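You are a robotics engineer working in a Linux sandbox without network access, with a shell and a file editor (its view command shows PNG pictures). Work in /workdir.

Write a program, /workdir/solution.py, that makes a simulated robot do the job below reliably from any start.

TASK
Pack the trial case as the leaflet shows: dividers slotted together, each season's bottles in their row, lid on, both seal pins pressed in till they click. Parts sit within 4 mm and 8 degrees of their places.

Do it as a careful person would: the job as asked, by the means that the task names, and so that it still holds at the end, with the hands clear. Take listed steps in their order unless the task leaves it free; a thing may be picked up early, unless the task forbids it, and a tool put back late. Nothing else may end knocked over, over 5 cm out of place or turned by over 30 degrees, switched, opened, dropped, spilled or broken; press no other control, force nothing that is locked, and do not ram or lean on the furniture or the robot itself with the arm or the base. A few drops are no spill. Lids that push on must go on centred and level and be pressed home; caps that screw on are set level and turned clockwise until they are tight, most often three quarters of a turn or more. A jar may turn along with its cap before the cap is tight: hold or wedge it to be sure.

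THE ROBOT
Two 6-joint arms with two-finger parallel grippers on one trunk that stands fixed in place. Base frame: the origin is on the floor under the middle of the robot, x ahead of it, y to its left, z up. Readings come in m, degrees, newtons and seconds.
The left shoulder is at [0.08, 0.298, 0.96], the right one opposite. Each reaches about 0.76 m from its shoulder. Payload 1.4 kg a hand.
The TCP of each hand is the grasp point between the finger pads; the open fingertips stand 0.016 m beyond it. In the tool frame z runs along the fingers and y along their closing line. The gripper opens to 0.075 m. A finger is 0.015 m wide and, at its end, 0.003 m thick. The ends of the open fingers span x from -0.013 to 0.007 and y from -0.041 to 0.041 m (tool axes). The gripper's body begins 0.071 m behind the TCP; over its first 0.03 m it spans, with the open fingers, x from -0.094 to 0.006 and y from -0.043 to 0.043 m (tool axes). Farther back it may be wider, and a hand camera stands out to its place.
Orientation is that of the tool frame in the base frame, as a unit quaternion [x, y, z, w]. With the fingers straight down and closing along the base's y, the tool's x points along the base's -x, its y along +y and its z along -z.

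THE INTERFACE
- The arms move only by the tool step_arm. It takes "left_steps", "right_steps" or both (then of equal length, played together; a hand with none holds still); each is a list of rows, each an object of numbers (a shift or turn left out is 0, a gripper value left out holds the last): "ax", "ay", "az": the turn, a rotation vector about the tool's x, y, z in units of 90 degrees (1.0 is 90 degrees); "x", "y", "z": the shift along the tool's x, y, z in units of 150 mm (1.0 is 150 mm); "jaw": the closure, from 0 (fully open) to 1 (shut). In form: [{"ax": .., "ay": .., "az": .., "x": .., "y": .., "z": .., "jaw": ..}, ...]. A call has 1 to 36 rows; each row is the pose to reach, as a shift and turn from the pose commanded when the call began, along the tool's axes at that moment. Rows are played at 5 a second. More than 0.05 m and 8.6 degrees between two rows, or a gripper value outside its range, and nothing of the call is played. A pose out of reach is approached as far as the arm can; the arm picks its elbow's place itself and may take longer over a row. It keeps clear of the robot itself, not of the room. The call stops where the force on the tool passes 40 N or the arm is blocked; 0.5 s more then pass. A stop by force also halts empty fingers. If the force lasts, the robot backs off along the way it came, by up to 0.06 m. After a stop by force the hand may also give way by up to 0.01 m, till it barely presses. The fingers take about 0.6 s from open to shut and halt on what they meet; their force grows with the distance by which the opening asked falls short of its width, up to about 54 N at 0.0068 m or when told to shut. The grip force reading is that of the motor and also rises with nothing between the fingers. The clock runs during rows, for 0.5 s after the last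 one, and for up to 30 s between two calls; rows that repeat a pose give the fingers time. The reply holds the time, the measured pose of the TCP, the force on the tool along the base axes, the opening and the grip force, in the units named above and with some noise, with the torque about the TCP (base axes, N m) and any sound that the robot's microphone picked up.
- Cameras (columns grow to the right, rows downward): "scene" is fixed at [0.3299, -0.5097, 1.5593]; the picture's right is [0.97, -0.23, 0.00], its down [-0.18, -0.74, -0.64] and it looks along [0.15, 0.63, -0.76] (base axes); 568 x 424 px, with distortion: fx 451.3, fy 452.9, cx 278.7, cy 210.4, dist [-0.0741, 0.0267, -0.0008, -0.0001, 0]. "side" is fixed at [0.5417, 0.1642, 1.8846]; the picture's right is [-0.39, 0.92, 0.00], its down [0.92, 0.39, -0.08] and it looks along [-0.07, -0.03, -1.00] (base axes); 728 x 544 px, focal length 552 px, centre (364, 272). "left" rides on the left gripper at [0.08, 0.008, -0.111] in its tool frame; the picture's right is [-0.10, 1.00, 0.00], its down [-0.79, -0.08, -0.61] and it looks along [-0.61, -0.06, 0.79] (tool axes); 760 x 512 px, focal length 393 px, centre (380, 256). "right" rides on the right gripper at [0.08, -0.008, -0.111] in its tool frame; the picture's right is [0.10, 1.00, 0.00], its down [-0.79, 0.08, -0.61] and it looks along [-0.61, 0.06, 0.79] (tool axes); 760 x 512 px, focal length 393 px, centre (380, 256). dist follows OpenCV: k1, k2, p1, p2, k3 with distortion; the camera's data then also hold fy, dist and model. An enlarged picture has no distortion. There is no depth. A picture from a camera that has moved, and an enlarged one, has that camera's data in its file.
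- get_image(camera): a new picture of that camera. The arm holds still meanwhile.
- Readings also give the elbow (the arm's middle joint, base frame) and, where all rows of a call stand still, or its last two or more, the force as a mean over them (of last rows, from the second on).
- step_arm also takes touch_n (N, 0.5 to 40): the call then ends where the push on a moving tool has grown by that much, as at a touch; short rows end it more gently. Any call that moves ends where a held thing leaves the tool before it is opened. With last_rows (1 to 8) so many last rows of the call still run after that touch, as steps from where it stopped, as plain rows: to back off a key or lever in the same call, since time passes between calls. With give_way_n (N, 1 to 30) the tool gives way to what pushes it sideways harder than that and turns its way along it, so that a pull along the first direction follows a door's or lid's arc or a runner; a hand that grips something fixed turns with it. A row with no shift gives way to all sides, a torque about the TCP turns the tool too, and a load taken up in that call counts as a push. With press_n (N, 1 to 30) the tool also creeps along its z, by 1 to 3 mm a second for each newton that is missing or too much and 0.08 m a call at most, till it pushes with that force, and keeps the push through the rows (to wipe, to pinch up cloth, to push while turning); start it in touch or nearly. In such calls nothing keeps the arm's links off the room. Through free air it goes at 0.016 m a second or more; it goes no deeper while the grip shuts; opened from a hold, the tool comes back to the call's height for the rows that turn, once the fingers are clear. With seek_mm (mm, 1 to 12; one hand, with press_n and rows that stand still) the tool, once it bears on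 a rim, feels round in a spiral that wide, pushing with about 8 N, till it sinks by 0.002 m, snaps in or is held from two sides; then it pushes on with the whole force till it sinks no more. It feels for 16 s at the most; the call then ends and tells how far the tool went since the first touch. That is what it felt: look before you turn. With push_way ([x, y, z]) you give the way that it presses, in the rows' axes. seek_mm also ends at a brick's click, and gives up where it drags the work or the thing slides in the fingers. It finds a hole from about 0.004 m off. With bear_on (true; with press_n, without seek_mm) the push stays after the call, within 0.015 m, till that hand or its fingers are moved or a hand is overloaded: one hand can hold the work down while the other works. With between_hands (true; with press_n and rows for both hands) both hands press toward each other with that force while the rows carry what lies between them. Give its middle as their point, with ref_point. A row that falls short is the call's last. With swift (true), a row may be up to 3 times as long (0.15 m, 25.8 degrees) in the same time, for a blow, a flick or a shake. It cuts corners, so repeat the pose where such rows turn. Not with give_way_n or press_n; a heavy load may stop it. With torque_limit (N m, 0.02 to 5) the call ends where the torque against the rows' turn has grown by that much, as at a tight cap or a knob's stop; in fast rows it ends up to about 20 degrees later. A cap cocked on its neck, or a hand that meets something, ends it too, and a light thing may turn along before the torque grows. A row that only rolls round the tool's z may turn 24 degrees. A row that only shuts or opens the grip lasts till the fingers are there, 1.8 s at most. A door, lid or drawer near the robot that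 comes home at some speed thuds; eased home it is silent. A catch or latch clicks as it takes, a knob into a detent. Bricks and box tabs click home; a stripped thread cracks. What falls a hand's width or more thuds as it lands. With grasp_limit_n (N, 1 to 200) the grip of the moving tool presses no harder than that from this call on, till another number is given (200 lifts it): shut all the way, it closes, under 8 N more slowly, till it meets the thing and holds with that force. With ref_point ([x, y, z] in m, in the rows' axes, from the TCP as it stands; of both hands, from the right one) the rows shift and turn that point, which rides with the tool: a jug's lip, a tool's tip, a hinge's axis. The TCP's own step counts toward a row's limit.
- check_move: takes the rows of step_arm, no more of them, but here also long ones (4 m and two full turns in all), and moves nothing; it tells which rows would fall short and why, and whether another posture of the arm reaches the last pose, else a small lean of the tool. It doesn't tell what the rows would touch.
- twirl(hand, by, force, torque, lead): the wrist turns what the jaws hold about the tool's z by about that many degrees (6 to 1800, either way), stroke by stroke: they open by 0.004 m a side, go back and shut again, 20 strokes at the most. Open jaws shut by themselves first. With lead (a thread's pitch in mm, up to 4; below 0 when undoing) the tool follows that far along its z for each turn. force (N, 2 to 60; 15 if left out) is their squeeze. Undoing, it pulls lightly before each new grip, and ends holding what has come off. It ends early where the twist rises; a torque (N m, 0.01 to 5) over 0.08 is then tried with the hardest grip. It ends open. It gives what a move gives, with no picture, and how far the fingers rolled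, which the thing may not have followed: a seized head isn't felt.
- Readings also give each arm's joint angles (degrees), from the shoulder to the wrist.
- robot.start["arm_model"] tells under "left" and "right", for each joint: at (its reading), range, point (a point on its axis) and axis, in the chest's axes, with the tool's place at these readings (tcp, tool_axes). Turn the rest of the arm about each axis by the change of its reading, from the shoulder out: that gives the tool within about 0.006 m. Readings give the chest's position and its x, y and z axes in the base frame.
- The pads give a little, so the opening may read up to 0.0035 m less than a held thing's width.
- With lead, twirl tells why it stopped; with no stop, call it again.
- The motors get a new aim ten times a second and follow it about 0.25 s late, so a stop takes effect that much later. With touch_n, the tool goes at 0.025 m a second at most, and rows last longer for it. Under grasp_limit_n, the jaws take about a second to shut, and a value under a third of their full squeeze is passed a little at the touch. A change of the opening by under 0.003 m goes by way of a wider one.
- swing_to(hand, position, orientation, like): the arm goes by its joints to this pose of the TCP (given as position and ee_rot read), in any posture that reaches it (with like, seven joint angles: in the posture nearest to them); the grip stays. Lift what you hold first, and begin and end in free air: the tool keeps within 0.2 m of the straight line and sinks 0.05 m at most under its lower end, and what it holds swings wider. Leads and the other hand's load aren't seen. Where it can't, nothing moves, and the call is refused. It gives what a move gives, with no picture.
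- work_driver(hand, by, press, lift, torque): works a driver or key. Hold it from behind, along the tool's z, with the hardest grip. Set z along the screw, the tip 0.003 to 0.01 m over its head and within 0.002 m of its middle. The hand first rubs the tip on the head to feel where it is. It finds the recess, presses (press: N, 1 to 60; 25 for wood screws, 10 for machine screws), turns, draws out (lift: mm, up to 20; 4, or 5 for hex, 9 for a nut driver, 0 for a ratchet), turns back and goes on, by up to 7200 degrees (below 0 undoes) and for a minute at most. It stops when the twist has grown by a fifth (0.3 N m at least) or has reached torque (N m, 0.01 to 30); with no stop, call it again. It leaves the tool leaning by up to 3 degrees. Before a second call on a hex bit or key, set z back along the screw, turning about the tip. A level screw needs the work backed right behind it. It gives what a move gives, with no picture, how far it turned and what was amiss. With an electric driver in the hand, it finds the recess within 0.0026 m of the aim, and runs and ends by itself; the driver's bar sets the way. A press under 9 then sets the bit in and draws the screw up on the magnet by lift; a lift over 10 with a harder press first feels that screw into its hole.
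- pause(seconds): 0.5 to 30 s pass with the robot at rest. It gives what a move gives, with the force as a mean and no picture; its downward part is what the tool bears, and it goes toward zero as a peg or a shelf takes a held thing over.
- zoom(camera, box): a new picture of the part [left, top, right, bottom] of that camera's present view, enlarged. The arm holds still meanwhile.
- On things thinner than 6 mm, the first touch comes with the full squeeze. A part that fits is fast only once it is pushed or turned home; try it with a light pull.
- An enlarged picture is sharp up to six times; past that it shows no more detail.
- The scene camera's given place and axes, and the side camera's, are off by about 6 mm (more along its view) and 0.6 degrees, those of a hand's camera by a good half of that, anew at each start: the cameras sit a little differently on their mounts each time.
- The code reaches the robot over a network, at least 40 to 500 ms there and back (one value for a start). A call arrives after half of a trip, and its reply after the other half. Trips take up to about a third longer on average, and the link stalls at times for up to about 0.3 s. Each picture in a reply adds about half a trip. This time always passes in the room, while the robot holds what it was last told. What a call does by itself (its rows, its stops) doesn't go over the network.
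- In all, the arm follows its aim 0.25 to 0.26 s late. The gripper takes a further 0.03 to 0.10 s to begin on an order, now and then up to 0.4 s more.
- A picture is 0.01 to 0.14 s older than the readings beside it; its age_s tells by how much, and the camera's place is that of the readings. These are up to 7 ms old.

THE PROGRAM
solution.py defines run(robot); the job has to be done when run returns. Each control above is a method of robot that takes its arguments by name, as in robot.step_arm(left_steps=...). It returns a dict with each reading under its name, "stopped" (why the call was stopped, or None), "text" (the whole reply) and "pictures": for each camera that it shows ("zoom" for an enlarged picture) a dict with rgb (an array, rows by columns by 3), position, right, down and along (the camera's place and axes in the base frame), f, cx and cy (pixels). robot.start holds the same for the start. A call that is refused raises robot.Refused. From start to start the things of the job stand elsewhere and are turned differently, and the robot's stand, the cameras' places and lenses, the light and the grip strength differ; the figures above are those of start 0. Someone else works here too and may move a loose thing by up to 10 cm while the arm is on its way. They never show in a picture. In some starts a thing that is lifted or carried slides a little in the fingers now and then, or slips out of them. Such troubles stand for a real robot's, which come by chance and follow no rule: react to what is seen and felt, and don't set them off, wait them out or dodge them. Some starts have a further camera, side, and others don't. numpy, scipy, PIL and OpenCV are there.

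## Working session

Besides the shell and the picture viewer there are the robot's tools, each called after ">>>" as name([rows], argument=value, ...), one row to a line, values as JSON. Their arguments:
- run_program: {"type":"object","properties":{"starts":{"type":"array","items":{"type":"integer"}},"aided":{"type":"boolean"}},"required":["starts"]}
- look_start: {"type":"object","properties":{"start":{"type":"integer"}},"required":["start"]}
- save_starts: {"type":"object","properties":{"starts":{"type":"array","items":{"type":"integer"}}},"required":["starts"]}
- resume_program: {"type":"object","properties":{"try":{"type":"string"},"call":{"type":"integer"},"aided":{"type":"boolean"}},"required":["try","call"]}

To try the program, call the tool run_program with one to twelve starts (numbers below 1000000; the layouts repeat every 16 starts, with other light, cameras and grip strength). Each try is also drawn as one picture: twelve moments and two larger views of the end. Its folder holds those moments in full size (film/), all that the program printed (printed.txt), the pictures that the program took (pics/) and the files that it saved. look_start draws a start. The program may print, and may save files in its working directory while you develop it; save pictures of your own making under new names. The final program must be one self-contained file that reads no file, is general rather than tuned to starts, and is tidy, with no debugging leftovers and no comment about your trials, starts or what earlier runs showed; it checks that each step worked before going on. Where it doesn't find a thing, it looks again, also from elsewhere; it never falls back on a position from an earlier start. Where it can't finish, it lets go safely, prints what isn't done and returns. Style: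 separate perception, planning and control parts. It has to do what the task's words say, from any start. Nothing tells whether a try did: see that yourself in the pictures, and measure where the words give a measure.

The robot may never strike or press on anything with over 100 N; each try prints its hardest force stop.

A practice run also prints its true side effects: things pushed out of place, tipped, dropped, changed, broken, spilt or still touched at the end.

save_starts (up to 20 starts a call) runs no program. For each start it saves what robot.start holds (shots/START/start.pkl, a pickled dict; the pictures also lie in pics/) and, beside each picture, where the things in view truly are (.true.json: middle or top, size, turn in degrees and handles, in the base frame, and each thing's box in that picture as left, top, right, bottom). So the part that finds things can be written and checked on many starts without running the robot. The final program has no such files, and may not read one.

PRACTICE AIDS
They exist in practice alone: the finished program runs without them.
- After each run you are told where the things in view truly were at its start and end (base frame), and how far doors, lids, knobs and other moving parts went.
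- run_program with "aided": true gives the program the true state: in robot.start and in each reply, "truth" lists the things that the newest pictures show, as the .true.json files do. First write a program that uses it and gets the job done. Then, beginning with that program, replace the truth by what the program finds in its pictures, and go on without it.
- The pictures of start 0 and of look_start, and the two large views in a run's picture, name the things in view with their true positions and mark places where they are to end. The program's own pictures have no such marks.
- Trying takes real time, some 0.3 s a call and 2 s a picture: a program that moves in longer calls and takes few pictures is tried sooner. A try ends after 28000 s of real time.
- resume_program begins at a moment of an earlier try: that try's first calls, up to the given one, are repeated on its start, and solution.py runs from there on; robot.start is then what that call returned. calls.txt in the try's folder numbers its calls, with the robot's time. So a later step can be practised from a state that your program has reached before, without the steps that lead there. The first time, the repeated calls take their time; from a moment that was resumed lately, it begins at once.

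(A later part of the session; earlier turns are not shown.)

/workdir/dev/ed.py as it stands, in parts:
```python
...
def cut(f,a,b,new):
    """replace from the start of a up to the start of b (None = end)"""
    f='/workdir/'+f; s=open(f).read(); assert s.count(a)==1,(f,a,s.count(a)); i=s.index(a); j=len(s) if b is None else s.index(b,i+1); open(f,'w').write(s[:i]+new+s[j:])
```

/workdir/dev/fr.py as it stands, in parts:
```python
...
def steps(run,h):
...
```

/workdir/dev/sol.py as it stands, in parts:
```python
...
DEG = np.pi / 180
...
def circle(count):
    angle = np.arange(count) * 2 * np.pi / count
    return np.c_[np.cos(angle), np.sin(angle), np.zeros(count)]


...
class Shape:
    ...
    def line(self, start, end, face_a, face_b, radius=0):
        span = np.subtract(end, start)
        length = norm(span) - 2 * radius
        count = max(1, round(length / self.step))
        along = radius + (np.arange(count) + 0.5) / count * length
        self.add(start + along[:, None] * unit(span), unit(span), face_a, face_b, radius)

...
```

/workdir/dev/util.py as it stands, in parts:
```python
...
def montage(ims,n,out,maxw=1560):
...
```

```bash
cd /workdir && cat src/h_control.py src/j_job.py
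```

```text
# ======================================================================================
# Control
# ======================================================================================


class Mishap(Exception):
    """A step went wrong; it may be tried again."""


class Missing(Mishap):
    """A part isn't where it should be, and has to be looked for."""

    def __init__(self, part, what):
        super().__init__(f"the {part.kind.name} {what}")
        self.part = part


class Arm:
    """One arm with its gripper and camera. Tool frames are true ones; readings and commands are the motors' own."""

    def __init__(self, robot, side, readings):
        self.robot, self.side, self.readings = robot, side, readings
        self.linkage = Linkage(robot.start, side)
        self.calibration = Calibration(self.linkage, 20)
        self.command = self.reading
        self.mount = inverse(self.reading) @ View(robot.start["pictures"][side]).pose
        self.load = None
        self.hold = np.eye(4)

    def read(self, name):
        return self.readings[f"{self.side}_{name}"]

    @property
    def reading(self):
        return pose(self.read("position"), Rotation.from_quat(self.read("ee_rot")).as_matrix())

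    @property
    def tool(self):
        return self.calibration.true(self.reading)

    @property
    def opening(self):
        return self.read("width")

    @property
    def load_points(self):
        """Points on the held part's bulk, in the tool frame."""
        return carry(self.hold, self.load.kind.bulk)

    @property
    def weight(self):
        return self.load.kind.weight if self.load else 0.0

    @property
    def push(self):
        """The force with which hand and load bear down."""
        return self.read("wrist_force")[2] + self.weight

    def aim(self, tools):
        return self.linkage.within_reach(self.calibration.aim(tools))

    def bearing(self, readings, force):
        """The commands at which the arm comes to these readings while it bears down with a force."""
        return self.linkage.within_reach(nudged(readings, (self.weight - force) * self.linkage.give(readings)))

    def play(self, commands, opening=None):
        """Sends the commanded frames as rows, and notes what became of the load."""
        frames = [self.command, *commands]
        frames = [frame for a, b in zip(frames, frames[1:]) for frame in between(a, b, 48 * MM, 8.4 * DEG)] + frames[-1:]
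        for first in range(0, len(frames), 36):
            chunk = np.array(frames[first:first + 36])
            steps = inverse(self.command) @ chunk
            numbers = np.c_[steps[:, :3, 3] / 0.15, rotvec(steps[:, :3, :3]) / (90 * DEG)]
            rows = [dict(zip(("x", "y", "z", "ax", "ay", "az"), row)) for row in numbers.tolist()]
            if opening is not None:
                rows[0]["jaw"] = float(np.clip(1 - opening / FULL_OPENING, 0, 1))
            reply = self.robot.step_arm(**{f"{self.side}_steps": rows})
            self.readings.update(reply)
            self.command = self.reading if reply["stopped"] else chunk[-1]
            part = self.load
            if part and self.opening < 0.25 * part.kind.width:
                self.load = None
                raise Missing(part, "left the fingers")
            if part:
                part.frame = self.tool @ self.hold
                part.clicked |= any(sound in str(reply.get("heard")) for sound in ("snap", "click"))
            if reply["stopped"]:
                raise Mishap(f"the {self.side} arm {reply['stopped']}")

    def follow(self, tools, opening=None):
        """Moves through free air."""
        aims = self.aim(np.array(tools))
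        self.play(self.bearing(aims, 0), opening)
        lag = twist_to(self.reading, aims[-1])
        if norm(lag[:3]) > 14 * MM or norm(lag[3:]) > 3 * DEG:
            self.command = self.reading

    def head_for(self, tool, step=10 * MM):
        """Goes straight for the frame, allowing for how far the arm now rests off its command."""
        goal = self.linkage.within_reach(nudged(self.command, twist_to(self.reading, self.aim(tool))))
        self.play(between(self.command, goal, step, 3 * DEG))

    def settle(self, tool, tolerance=1.3 * MM):
        """Brings the hand onto the frame, in spite of the joints' friction. Its height matters less."""
        for _ in range(5):
            miss = twist_to(self.tool, tool)
            if norm(miss * [1, 1, 0.5, 0.08, 0.08, 0.08]) < tolerance:
                break
            self.head_for(tool)

    def rise(self, height):
        self.follow(between(self.tool, shifted(self.tool, height * EZ), 10 * MM))

    def relax(self):
        """Takes the strain out of the arm where it is."""
        self.play(between(self.command, self.bearing(self.reading, self.weight), 15 * MM))

    def lower(self, tool, force, stage):
        """Goes down past the frame in stages, till something bears the hand. Gives the height that is left."""
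        for _ in range(14):
            left = self.tool[2, 3] - tool[2, 3]
            self.head_for(pose(tool[:3, 3] + max(left - stage, -4 * MM) * EZ, self.tool[:3, :3]), 5 * MM)
            left = self.tool[2, 3] - tool[2, 3]
            if left < -MM or self.push > min(force, 1.8 + 0.8 * max(left, 0) / MM):
                break
        return left

    def insert(self, tool, asides, force):
        """Lowers the load into its seat; where it catches, backs off and tries a little aside. Tells if it went in."""
        kind = self.load.kind
        height = kind.mouth
        for aside in asides:
            self.settle(shifted(tool, aside + (height + 4 * MM) * EZ))
            height = self.lower(shifted(tool, aside), force, min(14 * MM, 0.4 * kind.mouth))
            if height < 4.5 * MM:
                return True
            if height < kind.mouth - 15 * MM:
                tool = pose(tool[:3, 3], self.tool[:3, :3])
            self.rise(4 * MM)
        return False

    def press_home(self):
        """Bears straight down on the load, harder and harder till it clicks."""
        seat = self.reading
        for _ in range(10):
            drift = twist_to(self.reading, seat) * [1, 1, 0, 1, 1, 1]
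            self.play([nudged(self.command, 0.7 * drift - 3.5 * self.linkage.give(seat))])
            if self.load.clicked or self.push > 28 or seat[2, 3] - self.reading[2, 3] > 9 * MM:
                break

    def slide(self, shift, force):
        """Draws the fingertips along while they bear down with a force."""
        way = [self.reading] * 3 + between(self.reading, shifted(self.reading, shift), 6 * MM)
        self.play(self.bearing(np.array(way), force))
        self.relax()

    def set_fingers(self, opening):
        self.play([self.command], opening)

    def look(self):
        view = View(self.robot.get_image(camera=self.side)["pictures"][self.side])
        view.reading, view.opening = self.reading, self.opening
        return self.placed(view)

    def placed(self, view):
        """The hand's view with its true camera pose and with the gripper masked out."""
        tool, doubt = self.calibration.true(view.reading), self.calibration.doubt(view.reading)
        self.set_camera(view, tool, doubt @ doubt.T)
        view.hidden[:] = 0
        for body in gripper_bodies(self.side, view.opening):
            view.hide(carry(tool, body))
        return view

    def set_camera(self, view, tool, covariance):
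        view.pose = tool @ self.mount
        carried = twist_map(tool[:3, 3], pose(view.eye))
        view.covariance = carried @ covariance @ carried.T
# ======================================================================================
# The job
# ======================================================================================


class Job:
    ASIDES = np.zeros((2, 3)), 1.5 * MM * circle(4), 2.5 * MM * circle(3), -2.5 * MM * circle(3)

    def __init__(self, robot):
        self.robot = robot
        readings = dict(robot.start)
        self.arms = [Arm(robot, side, readings) for side in ("left", "right")]
        self.parts = []
        self.planner = Planner(self.arms, self.parts)
        self.case = None
        self.shut_in = {}
        self.last_seen = None  # the part that went astray last
        self.scene_pose = View(robot.start["pictures"]["scene"]).pose

    def first(self, kind):
        return next(part for part in self.parts if part.kind is kind)

    def open_steps(self):
        return PACKING_ORDER[sum(part.packed for part in self.parts):]

    def wanted(self):
        """How many parts of each kind and colour are yet to be found."""
        return (collections.Counter(step[:2] for step in PACKING_ORDER)
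                - collections.Counter((part.kind, part.colour) for part in self.parts))

    # ---- Getting about

    def travel(self, arm, goal, opening=None):
        """Takes the hand to the goal over all things, after parking the other hand if that is in the way."""
        if np.allclose(arm.tool, goal):
            return
        other, way = self.planner.other(arm), self.planner.route(arm, goal)
        if not other.load and self.planner.apart(arm, np.array(way + [shifted(goal, -0.08 * EZ)]), other.tool).min() < 0.05:
            other.follow(self.planner.route(other, self.planner.parking(other)))
            way = self.planner.route(arm, goal)
        arm.follow(way, opening)

    def park(self, *arms):
        for arm in arms:
            goal = self.planner.parking(arm)
            if norm(arm.tool[:3, 3] - goal[:3, 3]) > 0.05:
                self.travel(arm, goal)

    # ---- Looking

    def scene_view(self):
        self.park(*self.arms)
        view = View(self.robot.get_image(camera="scene")["pictures"]["scene"])
        view.pose = self.scene_pose
        return view

    def learn(self, arm, view, method=fit_edges):
        """Improves the arm's calibration if the view shows the case well."""
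        tool = view.pose @ inverse(arm.mount)
        lids = [part for part in self.parts if part.kind is LID and part.packed]
        fit = fit_camera(view, Part(CLOSED_CASE if lids else CASE, self.case.frame), tool,
                         arm.calibration.doubt(view.reading), self.planner.blocks(self.case, *lids), method)
        if fit.matched < 60 or fit.support < 0.62:
            return False
        arm.calibration.learn(view.reading, fit.twist, fit.covariance)
        arm.set_camera(view, nudged(tool, fit.twist), fit.covariance)
        return True

    def look(self, arm):
        """A picture from the hand's camera, with the other hand masked out, and placed by the case if that shows."""
        view, other = arm.look(), self.planner.other(arm)
        for body in gripper_bodies(other.side, other.opening):
            view.hide(carry(other.tool, body))
        for middle, radius in zip(*self.planner.balls(other, other.tool, other.opening)):
            if radius:
                view.hide(middle + radius * circle(8) @ view.pose[:3, :3].T)
        self.learn(arm, view)
        return view

    def look_at(self, places, distances, count=1):
        """So many views of each place, by the hands that get there best."""
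        stations = [station for place in places for station in self.planner.overview(place, distances, count)]
        views = []
        for arm, tool in sorted(stations, key=lambda station: station[0].side):
            self.park(self.planner.other(arm))
            self.travel(arm, tool, 6 * MM)
            views.append(self.look(arm))
        return views

    def look_around(self, xs=(-0.12, 0.12), ys=(-0.52, -0.26, 0, 0.3), count=1):
        """Views that cover the bench about the case."""
        return self.look_at(carry(self.case.frame, [(x, y, 0) for y in ys for x in xs]), (0.38,), count)

    def sight(self, part, arms, doubt, pivot=None, least=0.62):
        """Measures the part's frame with the cameras of these arms. Tells whether they show it."""
        views = [self.look(arm) for arm in arms]
        for width in (1, 2.5):
            frame = locate(part, views, width * doubt, self.planner.blocks(part),
                           pose(part.middle) if pivot is None else pivot, least)
            if frame is not None:
                part.frame = frame
                return True
        return False

    # ---- Finding everything

    def find_case(self):
        views = View(self.robot.start["pictures"]["scene"]), self.scene_view()
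        matches = {view: find_by_outline(CASE, [view], range(-20, 21, 5)) for view in views}
        view = max(views, key=lambda view: matches[view][1].merit)
        self.case = matches[view][0]
        behind = carry(self.case.frame, [(0.12, -0.3, 0), (0.35, 0.2, 0)])
        self.parts[:] = self.case, find_by_outline(LEAFLET, [view], range(-21, 22, 3), area=behind)[0]

    def calibrate(self, arm):
        """Learns the camera's mount and the arm's errors from a round of pictures of the case."""
        views = []
        for tool, opening in zip(self.planner.calibration_poses(arm, self.case, 7), itertools.cycle((75, 6, 40))):
            self.travel(arm, tool, opening * MM)
            views.append(arm.look())
        arm.mount, fit = fit_mount(arm.side, arm.mount, views[:5])
        for first in range(len(views)):
            arm.calibration = Calibration(arm.linkage, 20)
            waiting = views[first:] + views[:first]
            for view in waiting * 2:
                if view in waiting and self.learn(arm, arm.placed(view), search_edges):
                    waiting.remove(view)
            if len(waiting) < 3:
                return views
        raise Mishap(f"the {arm.side} hand's camera doesn't find the case")

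    def get_ready(self):
        self.find_case()
        views = []
        for arm in self.arms:
            views += [(arm, view) for view in self.calibrate(arm)]
            if arm is self.arms[0]:
                shift = arm.calibration.take_stand_shift()
                for part in self.parts:
                    part.frame = shifted(part.frame, -shift)
                self.scene_pose = shifted(self.scene_pose, -shift)
            self.park(arm)
        return [arm.placed(view) for arm, view in views]

    def survey(self, earlier):
        views, scene = self.look_around(), self.scene_view()
        fit = fit_camera(scene, self.case, scene.pose, spread(7, 0.6), method=search_edges)
        scene.pose = self.scene_pose = nudged(scene.pose, fit.twist)
        leaflet = self.first(LEAFLET)
        leaflet.frame, _ = fit_part(leaflet, best_views(leaflet, views + [scene], 4), ON_BENCH, method=search_edges)
        front = carry(self.case.frame, [(-0.2, -0.05, 0), (-0.1, 0.05, 0)])
        for kind, area in ((RACK, BENCH_AREA), (HOLDER, front)):
            part, fit = find_by_outline(kind, views + [scene], range(-10, 11, 5), self.planner.blocks(), area)
            self.parts.append(part)
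        self.parts += [Part(kind, self.first(RACK).frame @ pose((x * MM, 0, 6 * MM))) for x, kind in RACK_SLOTS]
        self.find_lid(views + [scene])
        self.parts += find_by_colour(self.wanted(), earlier + views, self.parts)
        if self.wanted():
            self.search()
        self.planner.ground = Delaunay([part.frame[:2, 3] for part in self.parts])
        self.shut_in = self.planner.shut_in(self.case)

    def find_lid(self, views):
        lid, fit = find_by_outline(LID, views, range(0, 180, 7), self.planner.blocks())
        if fit.support > 0.45:
            self.parts.append(lid)

    def search(self):
        """Looks for the wanted parts: where one was last seen, then all over the bench, then from still more sides."""
        lost, views = self.last_seen, []
        places = [np.r_[lost.middle[:2], BENCH]] if lost else []
        for more in (lambda: self.look_at(places, (0.32, 0.38), 3), self.look_around,
                     lambda: self.look_around((-0.16, 0.08), (-0.6, -0.39, -0.14, 0.15, 0.42), 2)):
            views += more()
            if views and self.wanted()[LID, None]:
                self.find_lid(views + [self.scene_view()])
            if views:
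                self.parts += find_by_colour(self.wanted(), views, self.parts)
            if not self.wanted():
                break
        self.last_seen = None

    # ---- Moving a part

    def grasp(self, move):
        arm, part, kind = move.arm, move.part, move.part.kind
        self.travel(arm, self.planner.approach_view(move), kind.width + kind.slack)
        if not self.sight(part, [arm], spread(kind.scatter, (0.5, 0.5, 3 + 5 * lean_of(part.frame)))):
            raise Missing(part, "isn't where it was")
        tool = part.frame @ move.approach
        if norm(twist_to(arm.tool, tool) * [1, 1, 0, 0.1, 0.1, 0.1]) > 25 * MM:
            self.travel(arm, shifted(tool, 45 * MM * EZ))
        arm.settle(shifted(tool, 24 * MM * EZ), 2 * MM)
        arm.settle(tool)
        arm.set_fingers(0)
        if not max(kind.width - 4 * MM, MM) < arm.opening < kind.width + 2 * MM:
            arm.set_fingers(kind.width + kind.slack)
            raise Missing(part, "isn't between the fingers")
        arm.load, arm.hold = part, move.hold

    def release(self, arm):
        arm.relax()
        kind, arm.load = arm.load.kind, None
        arm.set_fingers(kind.width + min(kind.slack, 14 * MM))
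        arm.rise(40 * MM)

    def measure_hold(self, arm, viewers):
        """Measures how the load sits in the fingers. Tells whether it shows."""
        shows = self.sight(arm.load, viewers, spread((4, 1.5, 4), (1.5, 5, 1.5)), arm.tool)
        arm.hold = inverse(arm.tool) @ arm.load.frame
        return shows

    def place(self, move):
        """Sets the load down at the goal while the other hand watches from the side, and looks where it has got to."""
        arm, other, part, kind = move.arm, self.planner.other(move.arm), move.part, move.part.kind
        viewers = [arm, other] if kind is PIN else [other, arm]

        def tool(height):
            return shifted(move.goal, height * EZ) @ inverse(arm.hold)

        self.travel(arm, tool(kind.rise + 5 * MM))
        self.travel(other, self.planner.side_view(other, part.frame[:3, 3]), FULL_OPENING)
        for attempt, asides in enumerate(self.ASIDES):
            if not self.measure_hold(arm, viewers):
                raise Mishap(f"the {kind.name} doesn't show in the fingers")
            arm.settle(tool(kind.rise), 2 * MM)
            seated = arm.insert(tool(0), asides, kind.force * (1 + 0.25 * attempt))
            if seated and kind is PIN:
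                arm.relax()
                seated = self.measure_hold(arm, viewers) and part.rests_at(shifted(move.goal, 2 * MM * EZ))
            if seated:
                self.release(arm)
                if not self.sight(part, viewers, spread(2, 1.5)):
                    raise Missing(part, "isn't where it was set down")
                return
            arm.follow(between(arm.tool, tool(kind.rise + 5 * MM), 10 * MM))
        raise Mishap(f"the {kind.name} doesn't go in")

    def seal(self, pin, goal):
        """Takes the pin that stands in its hole in the steadiest grip, and presses it in."""
        move = self.planner.first_move(pin, goal)
        self.grasp(move)
        move.arm.press_home()
        self.release(move.arm)
        if not pin.clicked:
            raise Mishap("the pin didn't click")
        self.sight(pin, [move.arm], spread(2, 1.5))

    def draw_near(self, lid):
        """Slides the lid toward the robot with the fingertips on its top, and finds it again."""
        arm, tool, shift = self.planner.drag(lid)
        self.travel(arm, shifted(tool, 20 * MM * EZ), 4 * MM)
        arm.lower(shifted(tool, -8 * MM * EZ), 2.5, 8 * MM)
        arm.slide(shift, 6)
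        arm.rise(40 * MM)
        self.forget(lid)

    def forget(self, part):
        self.parts.remove(part)
        self.last_seen = part

    def early_move(self):
        """A move that fetches a part from behind the case while that is still easy, if there is one."""
        for part, later in self.shut_in.items():
            if part in self.parts and self.planner.pick_strain(part) < later - 1:
                place = next(place for _, colour, place in self.open_steps() if colour == part.colour)
                move = self.planner.first_move(part, self.case.frame @ place, self.planner.resting_places(part), False)
                if np.isfinite(move.cost):
                    return move
        return None

    def advance(self):
        """Makes the next move of the packing order."""
        kind, colour, place = self.open_steps()[0]
        goal = self.case.frame @ place
        if self.last_seen or self.wanted()[kind, colour]:
            self.search()
        parts = [part for part in self.parts if part.kind is kind and part.colour == colour and not part.packed]
        if not parts:
            raise Mishap(f"no {kind.name} is to be found")
        parts = [part for part in parts if norm((part.middle - goal[:3, 3])[:2]) < 30 * MM] or parts
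        part = parts[0]
        if not part.rests_at(goal, 7 * MM if kind is PIN else 4 * MM):
            move = self.early_move() or self.planner.next_move(parts, goal)
            if kind is LID and move.cost > 7:
                return self.draw_near(part)
            if not np.isfinite(move.cost):
                raise Missing(move.part, "is out of reach")
            part = move.part
            self.grasp(move)
            self.shut_in.pop(part, None)
            move.arm.rise(30 * MM)
            self.place(move)
            if not move.final:
                return
        if kind is PIN and not part.clicked:
            self.seal(part, goal)
        if not (part.clicked and kind is PIN or part.rests_at(goal)):
            raise Mishap(f"the {kind.name} isn't seated")
        part.packed = True

    def recover(self, mishap):
        """Frees the hands, and forgets the place of a part that has gone astray."""
        if isinstance(mishap, Missing):
            self.forget(mishap.part)
        for arm in self.arms:
            if arm.load:
                self.place(self.planner.way_out(arm))

    def pack(self):
        """Works through the packing order, and tries again after mishaps till a step has taken too many moves."""
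        tries, mishap = collections.Counter(), None
        while self.open_steps():
            tries[len(self.open_steps())] += 1
            if max(tries.values()) > 10:
                raise mishap or Mishap("the moves lead nowhere")
            try:
                if mishap:
                    self.recover(mishap)
                mishap = None
                self.advance()
            except Mishap as trouble:
                mishap = trouble
```

```bash
cd /workdir && cat dev/rec.py dev/e5.py dev/resume.py dev/fr.py dev/rv.py dev/ev.py dev/build.sh dev/sum.sh dev/tr.sh dev/ed.py dev/util.py
```

```text
import pickle, time, functools, traceback, io, base64, zlib
np.set_printoptions(precision=1,suppress=True,linewidth=220)
U=np.diag(spread(1,1))
TRACE=[]; REC=[None]; MARKS={}; FITS=[]; JOB=[None]
def note(*a):
    r=REC[0]; TRACE.append(f"[{len(r.log)-1+r.base} {r.clock:.0f}s] "+' '.join(str(round(x,2)) if isinstance(x,float) else str(x) for x in a))
class Rec:
    def __init__(s,robot):
        s._r=robot; s.log=[]; s.base=0; s.start=robot.start; s.Refused=robot.Refused; s.clock=0; s._add('start',{},robot.start); REC[0]=s
    def _add(s,n,k,r):
        d={a:b for a,b in r.items() if a!='pictures'}; s.clock=r.get('clock',s.clock)
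        for c,p in r.get('pictures',{}).items(): p['id']=(len(s.log),c)
        d['pictures']={c:{a:b for a,b in p.items() if a!='rgb'} for c,p in r.get('pictures',{}).items()}
        s.log.append((n,k,d))
    def __getattr__(s,n):
        f=getattr(s._r,n)
        def g(**k):
            r=f(**k); s._add(n,k,r)
            if r.get('stopped'): note('STOP',r['stopped'])
            for a in r:
                if 'sound' in a or 'heard' in a: note('SOUND',r[a])
            return r
        return g
    def save(s):
        pickle.dump(s.log,open('log.pkl','wb')); pickle.dump((MARKS,FITS),open('marks.pkl','wb')); open('trace.txt','w').write('\n'.join(TRACE)+'\n')
def freeze(job):
    names={id(v):k for k,v in globals().items() if isinstance(v,Kind) or isinstance(v,type) and v.__module__==Kind.__module__}; names[id(job.robot)]='ROBOT'
    class P(pickle.Pickler):
        def persistent_id(s,o): return names.get(id(o))
        def reducer_override(s,o): return (object.__new__,(type(o),),o.__dict__) if id(type(o)) in names else NotImplemented
    for k in ('pictures','truth'): job.arms[0].readings.pop(k,None)
    b=io.BytesIO(); P(b).dump(job); return zlib.compress(b.getvalue())
def thaw(blob,robot):
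    class Q(pickle.Unpickler):
        def persistent_load(s,k): return robot if k=='ROBOT' else globals()[k]
    return Q(io.BytesIO(zlib.decompress(blob))).load()
def mark(job,name):
    r=REC[0]; MARKS[name]=(len(r.log)-1+r.base,freeze(job)); note('MARK',name)
def spy(owner,name,show=None,before=None):
    old=owner[name] if isinstance(owner,dict) else getattr(owner,name)
    def new(*a,**k):
        if before: before(*a,**k)
        r=old(*a,**k)
        if show: show(r,*a,**k)
        return r
    owner.__setitem__(name,new) if isinstance(owner,dict) else setattr(owner,name,new)
def fs(f): return f"{f.twist/U} sup {f.support:.2f} n {f.shown}"
def rel(T): T=inverse(JOB[0].case.frame)@T; return np.r_[T[:3,3]/MM,rotvec(T[:3,:3])/DEG]
def desc(T):
    R=T[:3,:3]; hd=np.cross(R[:,1],EZ); return f"h{np.degrees(np.arctan2(hd[1],hd[0])):.0f} t{np.degrees(np.arctan2(R[:,2]@unit(hd),-R[2,2])):.0f}"
def caller(): return [f.name for f in traceback.extract_stack(limit=8) if f.name not in('new','<lambda>','caller','on_fit','<listcomp>')][-1]
def on_fit(r,part,views,*a,**k):
    c=caller()
    if c not in('best_rest','find_by_outline'):
        note('fit',len(FITS),c,part.kind.name,fs(r[1]),'at',rel(r[0])); FITS.append((part.kind.name,r[0],[(v.id,v.pose) for v in views],JOB[0].case.frame))
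spy(View,'__init__',lambda r,v,p:setattr(v,'id',p.get('id')))
spy(Job,'__init__',lambda r,j,*a:JOB.__setitem__(0,j))
spy(Mishap,'__init__',before=lambda e,*a:note('MISHAP',*a))
spy(globals(),'fit_part',on_fit)
spy(globals(),'fit_camera',lambda r,*a,**k:note('cam',a[0].id[1],fs(r)))
spy(globals(),'fit_mount',lambda r,*a,**k:note('mount',a[0],fs(r[1])))
spy(globals(),'find_by_outline',lambda r,*a,**k:note('outline',a[0].name,r[0].frame[:3,3]/MM,rotvec(r[0].frame[:3,:3])/DEG,fs(r[1])))
spy(globals(),'find_by_colour',lambda r,*a,**k:note('colour',*[f"{p.colour}{rel(p.frame)[:3].round().astype(int)}" for p in r]))
spy(Arm,'head_for',lambda r,a,T,*x,**k:note(' go',caller(),a.side,'miss',twist_to(T,a.tool)/U,'lag',twist_to(a.command,a.reading)[:3]/MM,'F',np.array(a.read('wrist_force')),k or ''))
spy(Arm,'set_fingers',lambda r,a,o,*x,**k:note(' fingers',o/MM,a.opening/MM,a.read('finger_force')))
spy(Job,'grasp',before=lambda j,m:note('PICK',m.part.kind.name,m.part.colour,m.arm.side,m.cost,rel(m.part.frame)[:3],desc(m.part.frame@m.approach),'->',rel(m.goal)[:3],desc(m.goal@inverse(m.hold)),'' if m.final else 'ASIDE'))
spy(Job,'advance',before=lambda j:mark(j,len(MARKS)))
spy(Job,'recover',before=lambda j,m:mark(j,len(MARKS)))
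spy(Job,'sight',lambda r,j,p,*a,**k:note('SIGHT',caller(),p.kind.name,rel(p.frame) if r else 'NO'))
spy(Arm,'slide',lambda r,a,*x:note('SLID',x[0]/MM,rel(a.tool)[:3]),lambda a,*x:note('SLIDE',desc(a.tool),rel(a.tool)[:3]))
spy(Arm,'lower',lambda r,a,*x:note('LOWER',r/MM,'push',a.push))
spy(Arm,'play',lambda r,a,*x,**k:caller()=='press_home' and note(' press',rel(a.tool)[:3],a.push,np.array(a.read('wrist_force'))))
def run(robot):
    robot=Rec(robot); t=time.time(); c=time.process_time()
    try: main(robot)
    except Exception: note(traceback.format_exc()); print(traceback.format_exc().splitlines()[-1][-90:])
    finally: note('real',time.time()-t,'cpu',time.process_time()-c); robot.save()
def resumed(robot):
    robot.base,blob=STATE; job=JOB[0]=thaw(base64.b64decode(blob),robot); return job
STATE=None
def main(robot):
    if STATE: job=resumed(robot)
    else: job=Job(robot); job.survey(job.get_ready())
    try: job.pack()
    finally: print('packed',20-len(job.open_steps()),'mishaps',sum('MISHAP' in t for t in TRACE))
    for arm in job.arms: job.park(arm)
    job.scene_view()
"""resume.py run mark [python line]: appends the job state of that mark to solution.py"""
import sys,pickle,base64,glob
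run=glob.glob(f'/workdir/runs/{sys.argv[1]}')[0]; M=pickle.load(open(run+'/marks.pkl','rb'))[0]; k=sys.argv[2]
n,b=M[int(k) if k.isdigit() else k]
open('/workdir/solution.py','a').write(f"\nSTATE=({n},{base64.b64encode(b)!r})\n"+'\n'.join(sys.argv[3:])+'\n'); print(run,'call',n)
from rv import *
import sys
def steps(run,h):
    log=opened(run)[0]; L=Linkage(log[0][2],h); cmd=tool(log[0][2],h); q0=L.joints(cmd); out=[]
    for i,(n,k,d) in enumerate(log):
        if n!='step_arm' or h+'_steps' not in k: continue
        r=k[h+'_steps'][-1]; c0=L.joints(cmd); cmd=cmd@pose(np.array([r['x'],r['y'],r['z']])*.15,rot(np.array([r['ax'],r['ay'],r['az']])*90*DEG)); T=tool(d,h)
        if d['stopped']: break
        q=L.joints(T); w=d[h+'_width']; W=1.2*(abs(w-.0248)<.0005 and d[h+'_finger_force']>30)
        out.append(dict(i=i,n=len(k[h+'_steps']),q=q,dq=q-q0,c=L.joints(cmd),dc=L.joints(cmd)-c0,W=W,Jz=L.error_slopes(T)[2,:6],F=d[h+'_wrist_force'],z=T[2,3],held=d[h+'_finger_force']>30)); q0=q
    return out
if __name__=='__main__':
    import matplotlib; matplotlib.use('Agg'); import matplotlib.pyplot as plt
    fig,ax=plt.subplots(4,6,figsize=(15,9))
    for r,(run,h) in enumerate((('014_start5','right'),('014_start3','left'),('014_start10','left'),('013_start8','left'))):
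        S=[s for s in steps(run,h) if s['F'][2]<1.5 and s['n']<8]; A={k:np.array([s[k] for s in S]) for k in S[0]}
        for j in range(6): ax[r,j].scatter(np.arcsinh(A['dq'][:,j]/DEG*5),(A['c']-A['q'])[:,j]/DEG,c=A['W'],s=5,cmap='bwr'); ax[r,j].grid(); ax[r,j].set_ylim(-2,2)
    plt.tight_layout(); plt.savefig('/workdir/tmp/a.png')
"""rebuilds views of a run from its marks: job_at(run,call), view_at(run,call)"""
from ba import *
import sol, io, zlib, types, functools, re
np.set_printoptions(precision=1,suppress=True,linewidth=220)
@functools.cache
def opened(run):
    run=glob.glob('/workdir/runs/'+run)[0]; return load(run),pickle.load(open(run+'/marks.pkl','rb'))[0],open(run+'/trace.txt').read()
def job_at(run,call):
    log,M,_=opened(run); n,b=max((m for m in M.values() if m[0]<=call),key=lambda m:m[0])
    class Q(pickle.Unpickler):
        def persistent_load(s,k): return None if k=='ROBOT' else getattr(sol,k)
    job=Q(io.BytesIO(zlib.decompress(b))).load()
    for i in range(n,call+1): job.arms[0].readings.update({k:v for k,v in log[i][2].items() if k!='pictures'})
    return job
def view_at(run,call,job=None):
    log=opened(run)[0]; job=job or job_at(run,call); (cam,p),=log[call][2]['pictures'].items()
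    for i in range(max(call-4,0),call+1): job.arms[0].readings.update({k:v for k,v in log[i][2].items() if k!='pictures'})
    arm=job.arms[cam=='right']; v=View(rgb(p)); v.reading,v.opening=arm.reading,arm.opening; return job,arm,arm.placed(v)
def calls(run,pat): return [int(m[1]) for m in re.finditer(r'\[(\d+) \d+s\] '+pat,opened(run)[2])]
"""ev.py runglob: errors of logged fits against truth (aided runs);  show(run,ids) draws fits"""
from ba import *
import sys,re
np.set_printoptions(precision=1,suppress=True,linewidth=220)
K={k.name:k for k in (LEAFLET,RACK,LID,LONG,SHORT,BOTTLE,PIN,HOLDER,CASE)}
def errors(run):
    log=load(run); F=pickle.load(open(run+'/marks.pkl','rb'))[1]; s=int(run.split('start')[1].split('_')[0]); tr=open(run+'/trace.txt').read()
    for i,(n,T,V,C) in enumerate(F):
        if n not in('bottle','long divider','short divider'): continue
        m=carry(inverse(C)@T,[0,0,.049 if n=='bottle' else .028])+[*CASES[s%16],.74]
        q=min((np.array(q['centre']) for q in log[V[0][0][0]][2]['truth']),key=lambda c:norm(c-m))
        g=re.search(rf'fit {i} (\S+).*(sup \S+ n \d+)',tr); d=re.findall(r'PICK.*(left|right).*(h\S+ t\S+) ->.*(h\S+ t\S+)',tr[:g.start()])[-1]
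        c=re.search(r'SIGHT (\S+)|MISHAP',tr[g.start():])[1]
        if c=='place': c='held' if re.findall(r'fingers (\S+)',tr[:g.start()])[-1]=='0.0' else 'check'
        yield i,n[:5],c,'own' if d[0]==V[0][0][1] else 'obs',d[1 if c=='grasp' else 2],(m-q)/MM,g[2]
def show(run,ids,half=110,k=2,cols=4):
    run=glob.glob('/workdir/runs/'+run)[0]; log=load(run); F=pickle.load(open(run+'/marks.pkl','rb'))[1]; ims=[]
    for i in ids:
        n,T,V,C=F[i]; p=Part(K[n],T)
        for (c,cam),P in V:
            v=View(rgb(log[c][2]['pictures'][cam])); v.pose=P; c=np.clip(v.project(p.blocks[0].frame[:3,3]),half,v.size-half) if half else 0
            ims.append(draw(v,[p],box=(*(c-half),*(c+half)) if half else None,k=k))
    montage(ims,cols,'/workdir/tmp/a.png')
if __name__=='__main__':
    for run in sorted(glob.glob('/workdir/runs/'+sys.argv[1])):
        for e in errors(run):
            if len(sys.argv)<3 or e[2]==sys.argv[2]: print(*e)
def showcalls(run,a,b,kind='',**k):
    tr=open(glob.glob('/workdir/runs/'+run)[0]+'/trace.txt').read()
    ids=[int(m[2]) for m in re.finditer(r'\[(\d+) \d+s\] fit (\d+) locate '+kind,tr) if a<=int(m[1])<=b]; print(ids); show(run,ids,**k)
#!/bin/bash
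# usage: build.sh [extra dev file]
cd /workdir
python3 - "$@" <<'P'
import sys,glob
parts=[open(f).read().strip('\n') for f in sorted(glob.glob('src/*.py'))+sys.argv[1:]]
open('solution.py','w').write('\n\n\n'.join(parts)+'\n')
open('dev/sol.py','w').write('\n\n\n'.join(parts[:len(parts)-len(sys.argv[1:])])+'\n')
P
#!/bin/bash
for d in /workdir/runs/$1; do echo "== $(basename $d) $(grep -c 'LOWER [4-9]\.\|LOWER [1-9][0-9]' $d/trace.txt) catches, $(grep -c 'SIGHT.*NO$' $d/trace.txt) no-sights, $(grep -c 'SOUND.*snap' $d/trace.txt) snaps"; grep -E "MISHAP|STOP|SLID|SOUND|Error" $d/trace.txt | grep -v "SOUND snap\|held thing left" | sed -E 's/ +/ /g; s/ [0-9]+s\]/]/' | cut -c1-130; done
#!/bin/bash
# tr.sh run from to [regex to drop]
awk -v a=$2 -v b=$3 '{n=substr($1,2)+0; if(n>=a&&n<=b) print}' /workdir/runs/$1/trace.txt | grep -vE "${4:-^$}" | sed -E 's/ +/ /g; s/\[ /[/g; s/ \]/]/g; s/ [0-9]+s\]/]/' | cut -c1-200
def sub(f,a,b):
    f='/workdir/'+f; s=open(f).read(); assert s.count(a)==1,(f,a,s.count(a)); open(f,'w').write(s.replace(a,b))
def cut(f,a,b,new):
    """replace from the start of a up to the start of b (None = end)"""
    f='/workdir/'+f; s=open(f).read(); assert s.count(a)==1,(f,a,s.count(a)); i=s.index(a); j=len(s) if b is None else s.index(b,i+1); open(f,'w').write(s[:i]+new+s[j:])
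import pickle, glob, json, os, cv2, numpy as np
np.set_printoptions(precision=4,suppress=True,linewidth=220)
def load(run):
    """log entries with rgb put back"""
    log=pickle.load(open(f'{run}/log.pkl','rb'))
    fs=sorted(glob.glob(f'{run}/pics/*.png'),key=lambda f:int(os.path.basename(f).split('_')[0]))
    first=[f for f in fs if os.path.basename(f).startswith('000_')]
    rest=[f for f in fs if f not in first]
    need=sum(len(d['pictures']) for n,k,d in log[1:])
    rest=rest[len(rest)-need:]
    for i,(n,k,d) in enumerate(log):
        for c,p in d['pictures'].items():
            p['file']=f'{run}/pics/000_{c}.png' if i==0 else rest.pop(0)
    return log
def rgb(p):
    if 'rgb' not in p: p['rgb']=cv2.imread(p['file'])[:,:,::-1].copy()
    return p
def ray(p,u,v):
    d=p['along']+p['right']*(u-p['cx'])/p['f']+p['down']*(v-p['cy'])/p['f']; return d/np.linalg.norm(d)
def onz(p,u,v,z):
    d=ray(p,u,v); return p['position']+d*(z-p['position'][2])/d[2]
def tri(*obs):
    A=np.zeros((3,3)); b=np.zeros(3)
    for p,u,v in obs:
        d=ray(p,u,v); M=np.eye(3)-np.outer(d,d); A+=M; b+=M@p['position']
    return np.linalg.solve(A,b)
def montage(ims,n,out,maxw=1560):
    h=max(i.shape[0] for i in ims); w=max(i.shape[1] for i in ims); P=[]
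    for i in ims:
        c=np.zeros((h,w,3),np.uint8); c[:i.shape[0],:i.shape[1]]=i; P.append(c)
    while len(P)%n: P.append(np.zeros((h,w,3),np.uint8))
    M=np.vstack([np.hstack(P[k:k+n]) for k in range(0,len(P),n)])
    if M.shape[1]>maxw:
        s=maxw/M.shape[1]; M=cv2.resize(M,None,fx=s,fy=s,interpolation=cv2.INTER_AREA)
    cv2.imwrite(out,M)
def crop(f,box,k,gamma=0.6,grid=20):
    im=cv2.imread(f) if isinstance(f,str) else f
    x0,y0,x1,y1=box
    c=cv2.resize(im[y0:y1,x0:x1],None,fx=k,fy=k,interpolation=cv2.INTER_CUBIC)
    c=(255*(c/255.)**gamma).astype(np.uint8)
    if grid:
        for x in range(-(-x0//grid)*grid,x1,grid):
            cv2.putText(c,str(x),(int((x-x0)*k)-10,10),0,0.3,(0,0,255),1)
            for y in range(-(-y0//grid)*grid,y1,grid):
                cv2.circle(c,(int((x-x0)*k),int((y-y0)*k)),1,(0,0,255),-1)
        for y in range(-(-y0//grid)*grid,y1,grid): cv2.putText(c,str(y),(0,int((y-y0)*k)+3),0,0.3,(0,0,255),1)
    return c
```

```bash
cd /workdir/dev && export OMP_NUM_THREADS=1 && cat > plot.py <<'E'
import cv2, numpy as np
from util import montage
def scatter(x,y,c=None,xl=None,yl=None,title='',w=255,h=200):
    im=np.full((h,w,3),255,np.uint8); xl=xl or (np.min(x),np.max(x)); yl=yl or (np.min(y),np.max(y))
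    X=lambda v:int((v-xl[0])/(xl[1]-xl[0])*(w-1)); Y=lambda v:int((yl[1]-v)/(yl[1]-yl[0])*(h-1))
    cv2.line(im,(X(0),0),(X(0),h),(200,200,200)); cv2.line(im,(0,Y(0)),(w,Y(0)),(200,200,200)); cv2.rectangle(im,(0,0),(w-1,h-1),(0,0,0))
    for i,(a,b) in enumerate(zip(x,y)): cv2.circle(im,(X(a),Y(b)),1,[(200,0,0),(0,0,220),(0,150,0),(0,150,200)][int(c[i]) if c is not None else 0],-1)
    cv2.putText(im,f"{title} y{yl[0]:.2g}..{yl[1]:.2g}",(3,12),0,.4,(0,0,0)); return im
E
python3 - <<'E'
from ed import *
cut('dev/fr.py',"if __name__",None,'''if __name__=='__main__':
    from plot import scatter
    ims=[]
    for r,(run,h) in enumerate((('014_start5','right'),('014_start3','left'),('014_start10','left'),('013_start8','left'))):
        S=[s for s in steps(run,h) if s['F'][2]<1.5 and s['n']<8]; A={k:np.array([s[k] for s in S]) for k in S[0]}
        for j in range(6): ims.append(scatter(np.arcsinh(A['dq'][:,j]/DEG*5),(A['c']-A['q'])[:,j]/DEG,A['W']>0,(-5,5),(-2,2),f'{run[4:]} j{j}'))
    montage(ims,6,'/workdir/tmp/a.png')
''')
E
python3 fr.py
```

```text
(no output)
```

View /workdir/tmp/a.png

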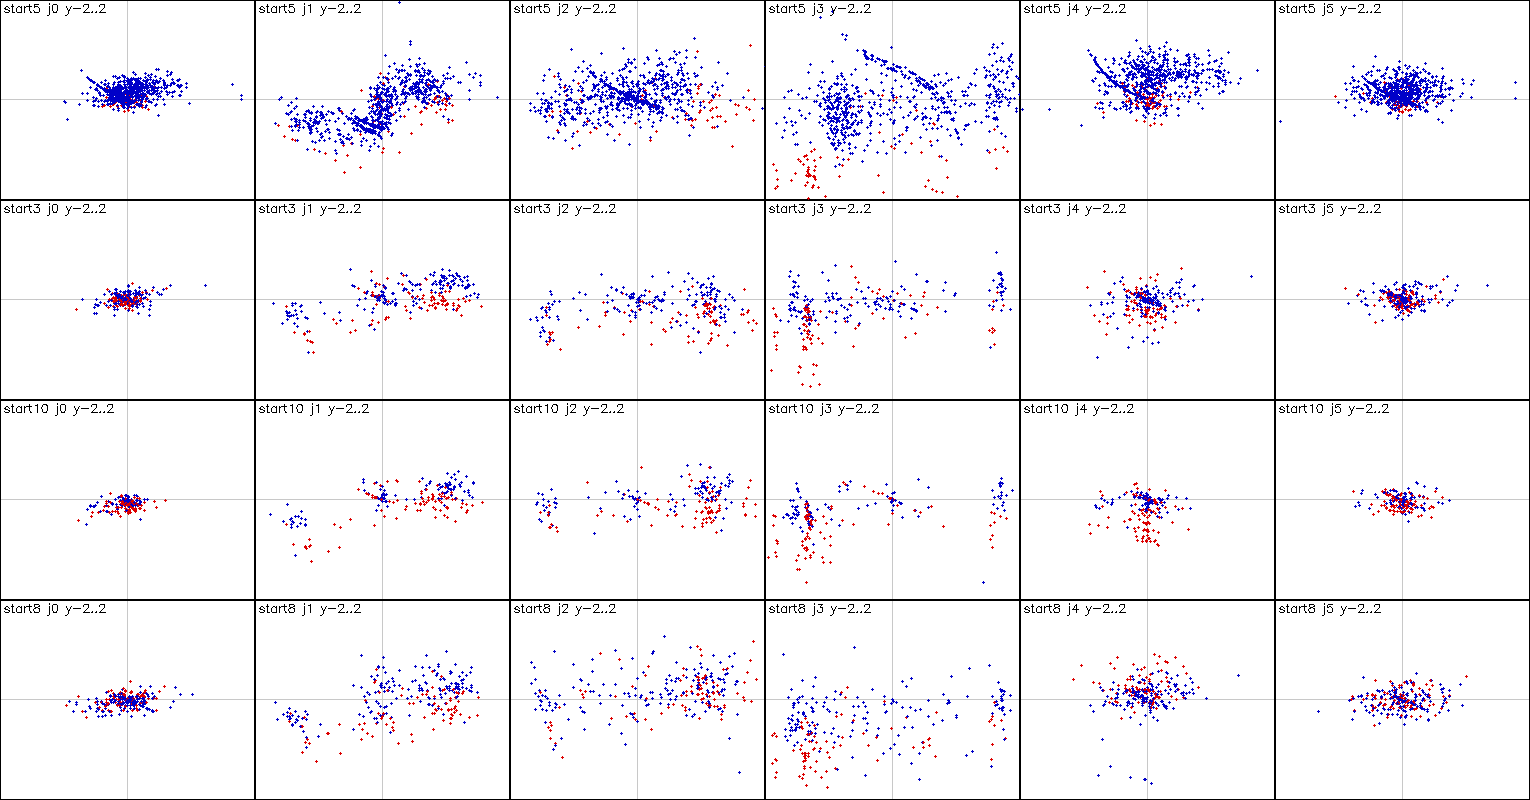

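```bash
cd /workdir/dev && export OMP_NUM_THREADS=1 && python3 - <<'E'
from fr import *
np.set_printoptions(precision=2,suppress=True,linewidth=220,sign=' ',floatmode='fixed')
S=steps('013_start8','left')
for s in S[60:105]: print(s['i'],s['n'],int(s['held']),'dc',s['dc']/DEG,'dq',s['dq']/DEG,'lag',(s['c']-s['q'])/DEG)
E
```

```text
114 4 1 dc [-0.16  1.11  1.58 -2.66 -0.41 -0.36] dq [ 0.06 -0.30  0.96 -1.40  0.35 -0.26] lag [-0.22  2.32  1.42 -2.37 -0.63 -0.13]
115 2 1 dc [ 0.21 -2.61 -1.91  3.14  0.64  0.12] dq [ 0.17  0.08 -1.19  1.90  0.15  0.18] lag [-0.18 -0.37  0.70 -1.12 -0.14 -0.19]
116 4 1 dc [-0.39  1.06  1.64 -2.72 -0.91 -0.27] dq [-0.40  0.42  1.88 -3.04 -0.81 -0.18] lag [-0.18  0.28  0.47 -0.80 -0.24 -0.28]
117 4 1 dc [ 0.01  1.51  0.82 -1.61 -0.10 -0.10] dq [ 0.15  1.61  1.07 -2.17  0.08 -0.07] lag [-0.32  0.18  0.23 -0.24 -0.42 -0.31]
118 4 1 dc [-0.14  1.31  1.25 -2.33 -0.19 -0.04] dq [-0.23  1.24  1.12 -2.41 -0.52 -0.04] lag [-0.23  0.25  0.35 -0.16 -0.09 -0.30]
119 4 1 dc [ 0.09  1.38  1.17 -2.27  0.32  0.00] dq [ 0.03  1.40  1.12 -2.25  0.04  0.03] lag [-0.17  0.23  0.40 -0.17  0.19 -0.33]
120 4 1 dc [ 0.06  1.27  0.90 -2.15  0.29 -0.03] dq [ 0.02  0.86  0.71 -1.67  0.04  0.01] lag [-0.13  0.64  0.60 -0.65  0.44 -0.37]
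121 2 0 dc [ 0.00 -0.00  0.00  0.00  0.00  0.00] dq [-0.01 -0.03  0.28 -0.27 -0.00 -0.01] lag [-0.12  0.67  0.31 -0.38  0.44 -0.36]
122 6 0 dc [ 0.11 -4.58 -3.73  7.69 -0.42  0.35] dq [ 0.01 -3.42 -3.43  7.33 -0.04  0.03] lag [-0.02 -0.49  0.02 -0.02  0.05 -0.03]
125 20 0 dc [-48.93 -13.07  18.12   2.49  10.65  40.19] dq [-49.07 -13.87  18.13   2.62  10.49  39.75] lag [ 0.12  0.31  0.01 -0.16  0.22  0.41]
127 4 0 dc [ 0.07  2.42  2.10 -4.29  0.20  0.31] dq [ 0.14  2.41  1.96 -4.01  0.22  0.50] lag [ 0.04  0.32  0.15 -0.43  0.20  0.21]
128 4 0 dc [-0.08  2.99  2.10 -5.21 -0.02 -0.20] dq [-0.05  3.12  1.99 -5.01 -0.02  0.04] lag [ 0.01  0.19  0.25 -0.63  0.20 -0.03]
129 2 1 dc [ 0.00  0.00  0.00  0.00  0.00  0.00] dq [-0.05  0.02  0.12 -0.25  0.02  0.02] lag [ 0.06  0.16  0.14 -0.39  0.19 -0.05]
130 5 1 dc [-0.06 -3.82 -2.65  6.55 -0.18  0.05] dq [ 0.18 -3.34 -2.41  6.28  0.03  0.24] lag [-0.17 -0.32 -0.10 -0.11 -0.03 -0.24]
131 22 1 dc [ 43.00   4.88 -17.52   3.02 -12.64 -46.32] dq [ 42.70   4.57 -18.38   3.47 -12.70 -46.57] lag [ 0.13 -0.02  0.75 -0.56  0.03  0.00]
134 3 1 dc [ 0.34  1.70 -0.44  0.09  0.68  0.37] dq [ 0.21  1.41  0.22 -0.22  0.43  0.05] lag [ 0.26  0.27  0.10 -0.25  0.28  0.33]
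135 2 1 dc [ 0.12  0.27 -0.63  0.31  0.25  0.32] dq [ 0.11  0.64 -0.93  0.27 -0.08  0.12] lag [ 0.27 -0.11  0.40 -0.21  0.60  0.53]
136 2 1 dc [ 0.01  0.00  0.91 -0.94  0.32  0.20] dq [ 0.18 -0.03  0.93 -0.89  0.57  0.44] lag [ 0.10 -0.07  0.38 -0.25  0.34  0.29]
137 4 1 dc [-0.17  1.16  1.57 -2.77 -0.27 -0.25] dq [-0.14  0.98  1.23 -2.34 -0.11 -0.01] lag [ 0.08  0.11  0.73 -0.68  0.18  0.06]
138 4 1 dc [-0.03  1.22  1.49 -2.60 -0.17 -0.24] dq [ 0.01  1.20  1.62 -2.63 -0.18 -0.07] lag [ 0.04  0.12  0.60 -0.65  0.18 -0.11]
139 4 1 dc [-0.04  1.42  1.22 -2.72 -0.00 -0.17] dq [ 0.05  1.12  1.69 -3.02  0.07  0.04] lag [-0.06  0.42  0.14 -0.34  0.11 -0.32]
140 4 1 dc [-0.10  1.75  0.64 -2.24 -0.07 -0.21] dq [ 0.05  2.03  0.43 -2.00 -0.05 -0.40] lag [-0.21  0.14  0.35 -0.58  0.09 -0.13]
141 4 1 dc [-0.15  1.45  1.26 -3.00 -0.02  0.18] dq [-0.12  1.13  0.69 -2.02  0.14 -0.03] lag [-0.24  0.45  0.92 -1.56 -0.08  0.08]
142 2 0 dc [ 0.00  0.00  0.00  0.00  0.00  0.00] dq [ 0.00 -0.03  0.49 -0.81 -0.03  0.00] lag [-0.24  0.49  0.43 -0.75 -0.04  0.08]
143 6 0 dc [ 0.24 -4.69 -3.65  8.14  0.05 -0.08] dq [-0.05 -3.80 -3.10  7.37 -0.01 -0.04] lag [ 0.05 -0.40 -0.11  0.03  0.02  0.04]
146 20 0 dc [-40.56  -4.23   3.69   9.81  12.35  48.74] dq [-40.31  -5.04   3.83   9.72  12.30  48.62] lag [-0.20  0.41 -0.25  0.12  0.06  0.16]
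148 4 0 dc [-0.31  1.90  2.01 -3.64  0.01  0.00] dq [-0.19  2.12  1.58 -3.24  0.25  0.42] lag [-0.32  0.20  0.18 -0.28 -0.18 -0.26]
149 4 0 dc [-0.12  2.44  2.41 -5.03 -0.25 -0.43] dq [-0.13  2.39  2.46 -4.98 -0.36 -0.20] lag [-0.31  0.25  0.13 -0.33 -0.07 -0.48]
150 2 1 dc [ 0.00  0.00  0.00  0.00  0.00  0.00] dq [ 0.03  0.06  0.21 -0.37  0.04  0.02] lag [-0.35  0.19 -0.08  0.04 -0.11 -0.50]
151 5 1 dc [ 0.35 -3.44 -2.47  5.76  0.12  0.50] dq [ 0.02 -2.84 -2.47  5.91 -0.05  0.10] lag [-0.02 -0.41 -0.08 -0.11  0.06 -0.10]
152 22 1 dc [ 34.08  -2.65  -5.32  -2.55 -15.11 -54.95] dq [ 34.07  -3.46  -5.42  -2.40 -14.84 -54.93] lag [-0.01  0.40  0.02 -0.26 -0.22 -0.13]
156 2 1 dc [ 0.13  1.77 -1.07  0.64  0.54  0.28] dq [ 0.15  1.90 -0.78  0.40  0.08  0.01] lag [-0.02  0.27 -0.27 -0.01  0.24  0.15]
157 2 1 dc [ 0.06  0.12  0.53 -0.96  0.49  0.34] dq [ 0.14  0.43  0.23 -0.96  0.61  0.51] lag [-0.09 -0.04  0.04 -0.01  0.13 -0.02]
158 2 1 dc [-0.08 -0.32  0.31  0.00 -0.11 -0.17] dq [-0.11 -0.09  0.35  0.00  0.07 -0.00] lag [-0.06 -0.27 -0.00 -0.00 -0.06 -0.19]
159 2 1 dc [ 0.03 -0.22 -0.04  0.00 -0.18 -0.17] dq [-0.06 -0.16  0.07 -0.06 -0.17 -0.38] lag [ 0.03 -0.33 -0.11  0.06 -0.07  0.02]
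160 4 1 dc [ 0.08  1.16  1.64 -2.91 -0.03  0.20] dq [ 0.19  0.32  0.69 -2.51  0.11  0.05] lag [-0.07  0.51  0.84 -0.33 -0.20  0.18]
161 5 1 dc [-0.11  1.28  1.25 -1.13 -0.14  0.14] dq [-0.09 -0.09  0.57 -0.83 -0.04  0.27] lag [-0.09  1.88  1.52 -0.63 -0.30  0.05]
162 2 1 dc [ 0.08 -2.21 -1.98  1.42  0.31 -0.06] dq [ 0.23 -0.01 -0.62  0.86  0.16  0.20] lag [-0.24 -0.32  0.15 -0.07 -0.15 -0.21]
163 2 1 dc [-0.24 -0.10 -0.49  2.10 -0.24 -0.31] dq [-0.28 -0.05 -0.41  1.96 -0.20 -0.47] lag [-0.21 -0.38  0.07  0.06 -0.20 -0.05]
164 4 1 dc [ 0.03  1.17  1.61 -2.78 -0.06  0.15] dq [-0.07  0.78  1.35 -2.25 -0.12 -0.05] lag [-0.10  0.02  0.33 -0.46 -0.13  0.15]
165 4 1 dc [ 0.10  1.39  1.27 -2.52  0.06  0.20] dq [-0.03  0.88  1.76 -2.91 -0.28  0.25] lag [ 0.02  0.53 -0.15 -0.08  0.21  0.10]
166 4 1 dc [ 0.12  1.77  0.64 -1.99  0.33 -0.06] dq [ 0.14  2.00  0.28 -1.41  0.40  0.08] lag [-0.00  0.30  0.21 -0.66  0.14 -0.04]
167 4 1 dc [-0.03  1.33  1.52 -3.29 -0.06 -0.14] dq [-0.09  1.29  1.54 -3.22 -0.23 -0.17] lag [ 0.06  0.34  0.19 -0.73  0.31 -0.01]
168 4 1 dc [ 0.06  1.66  0.93 -2.64  0.17  0.03] dq [ 0.12  1.33  0.63 -1.96  0.02  0.00] lag [ 0.00  0.67  0.50 -1.41  0.47  0.01]
169 2 0 dc [ 0.00  0.00  0.00  0.00  0.00  0.00] dq [ 0.14  0.45  0.31 -1.16  0.44  0.07] lag [-0.14  0.22  0.19 -0.25  0.03 -0.05]
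```

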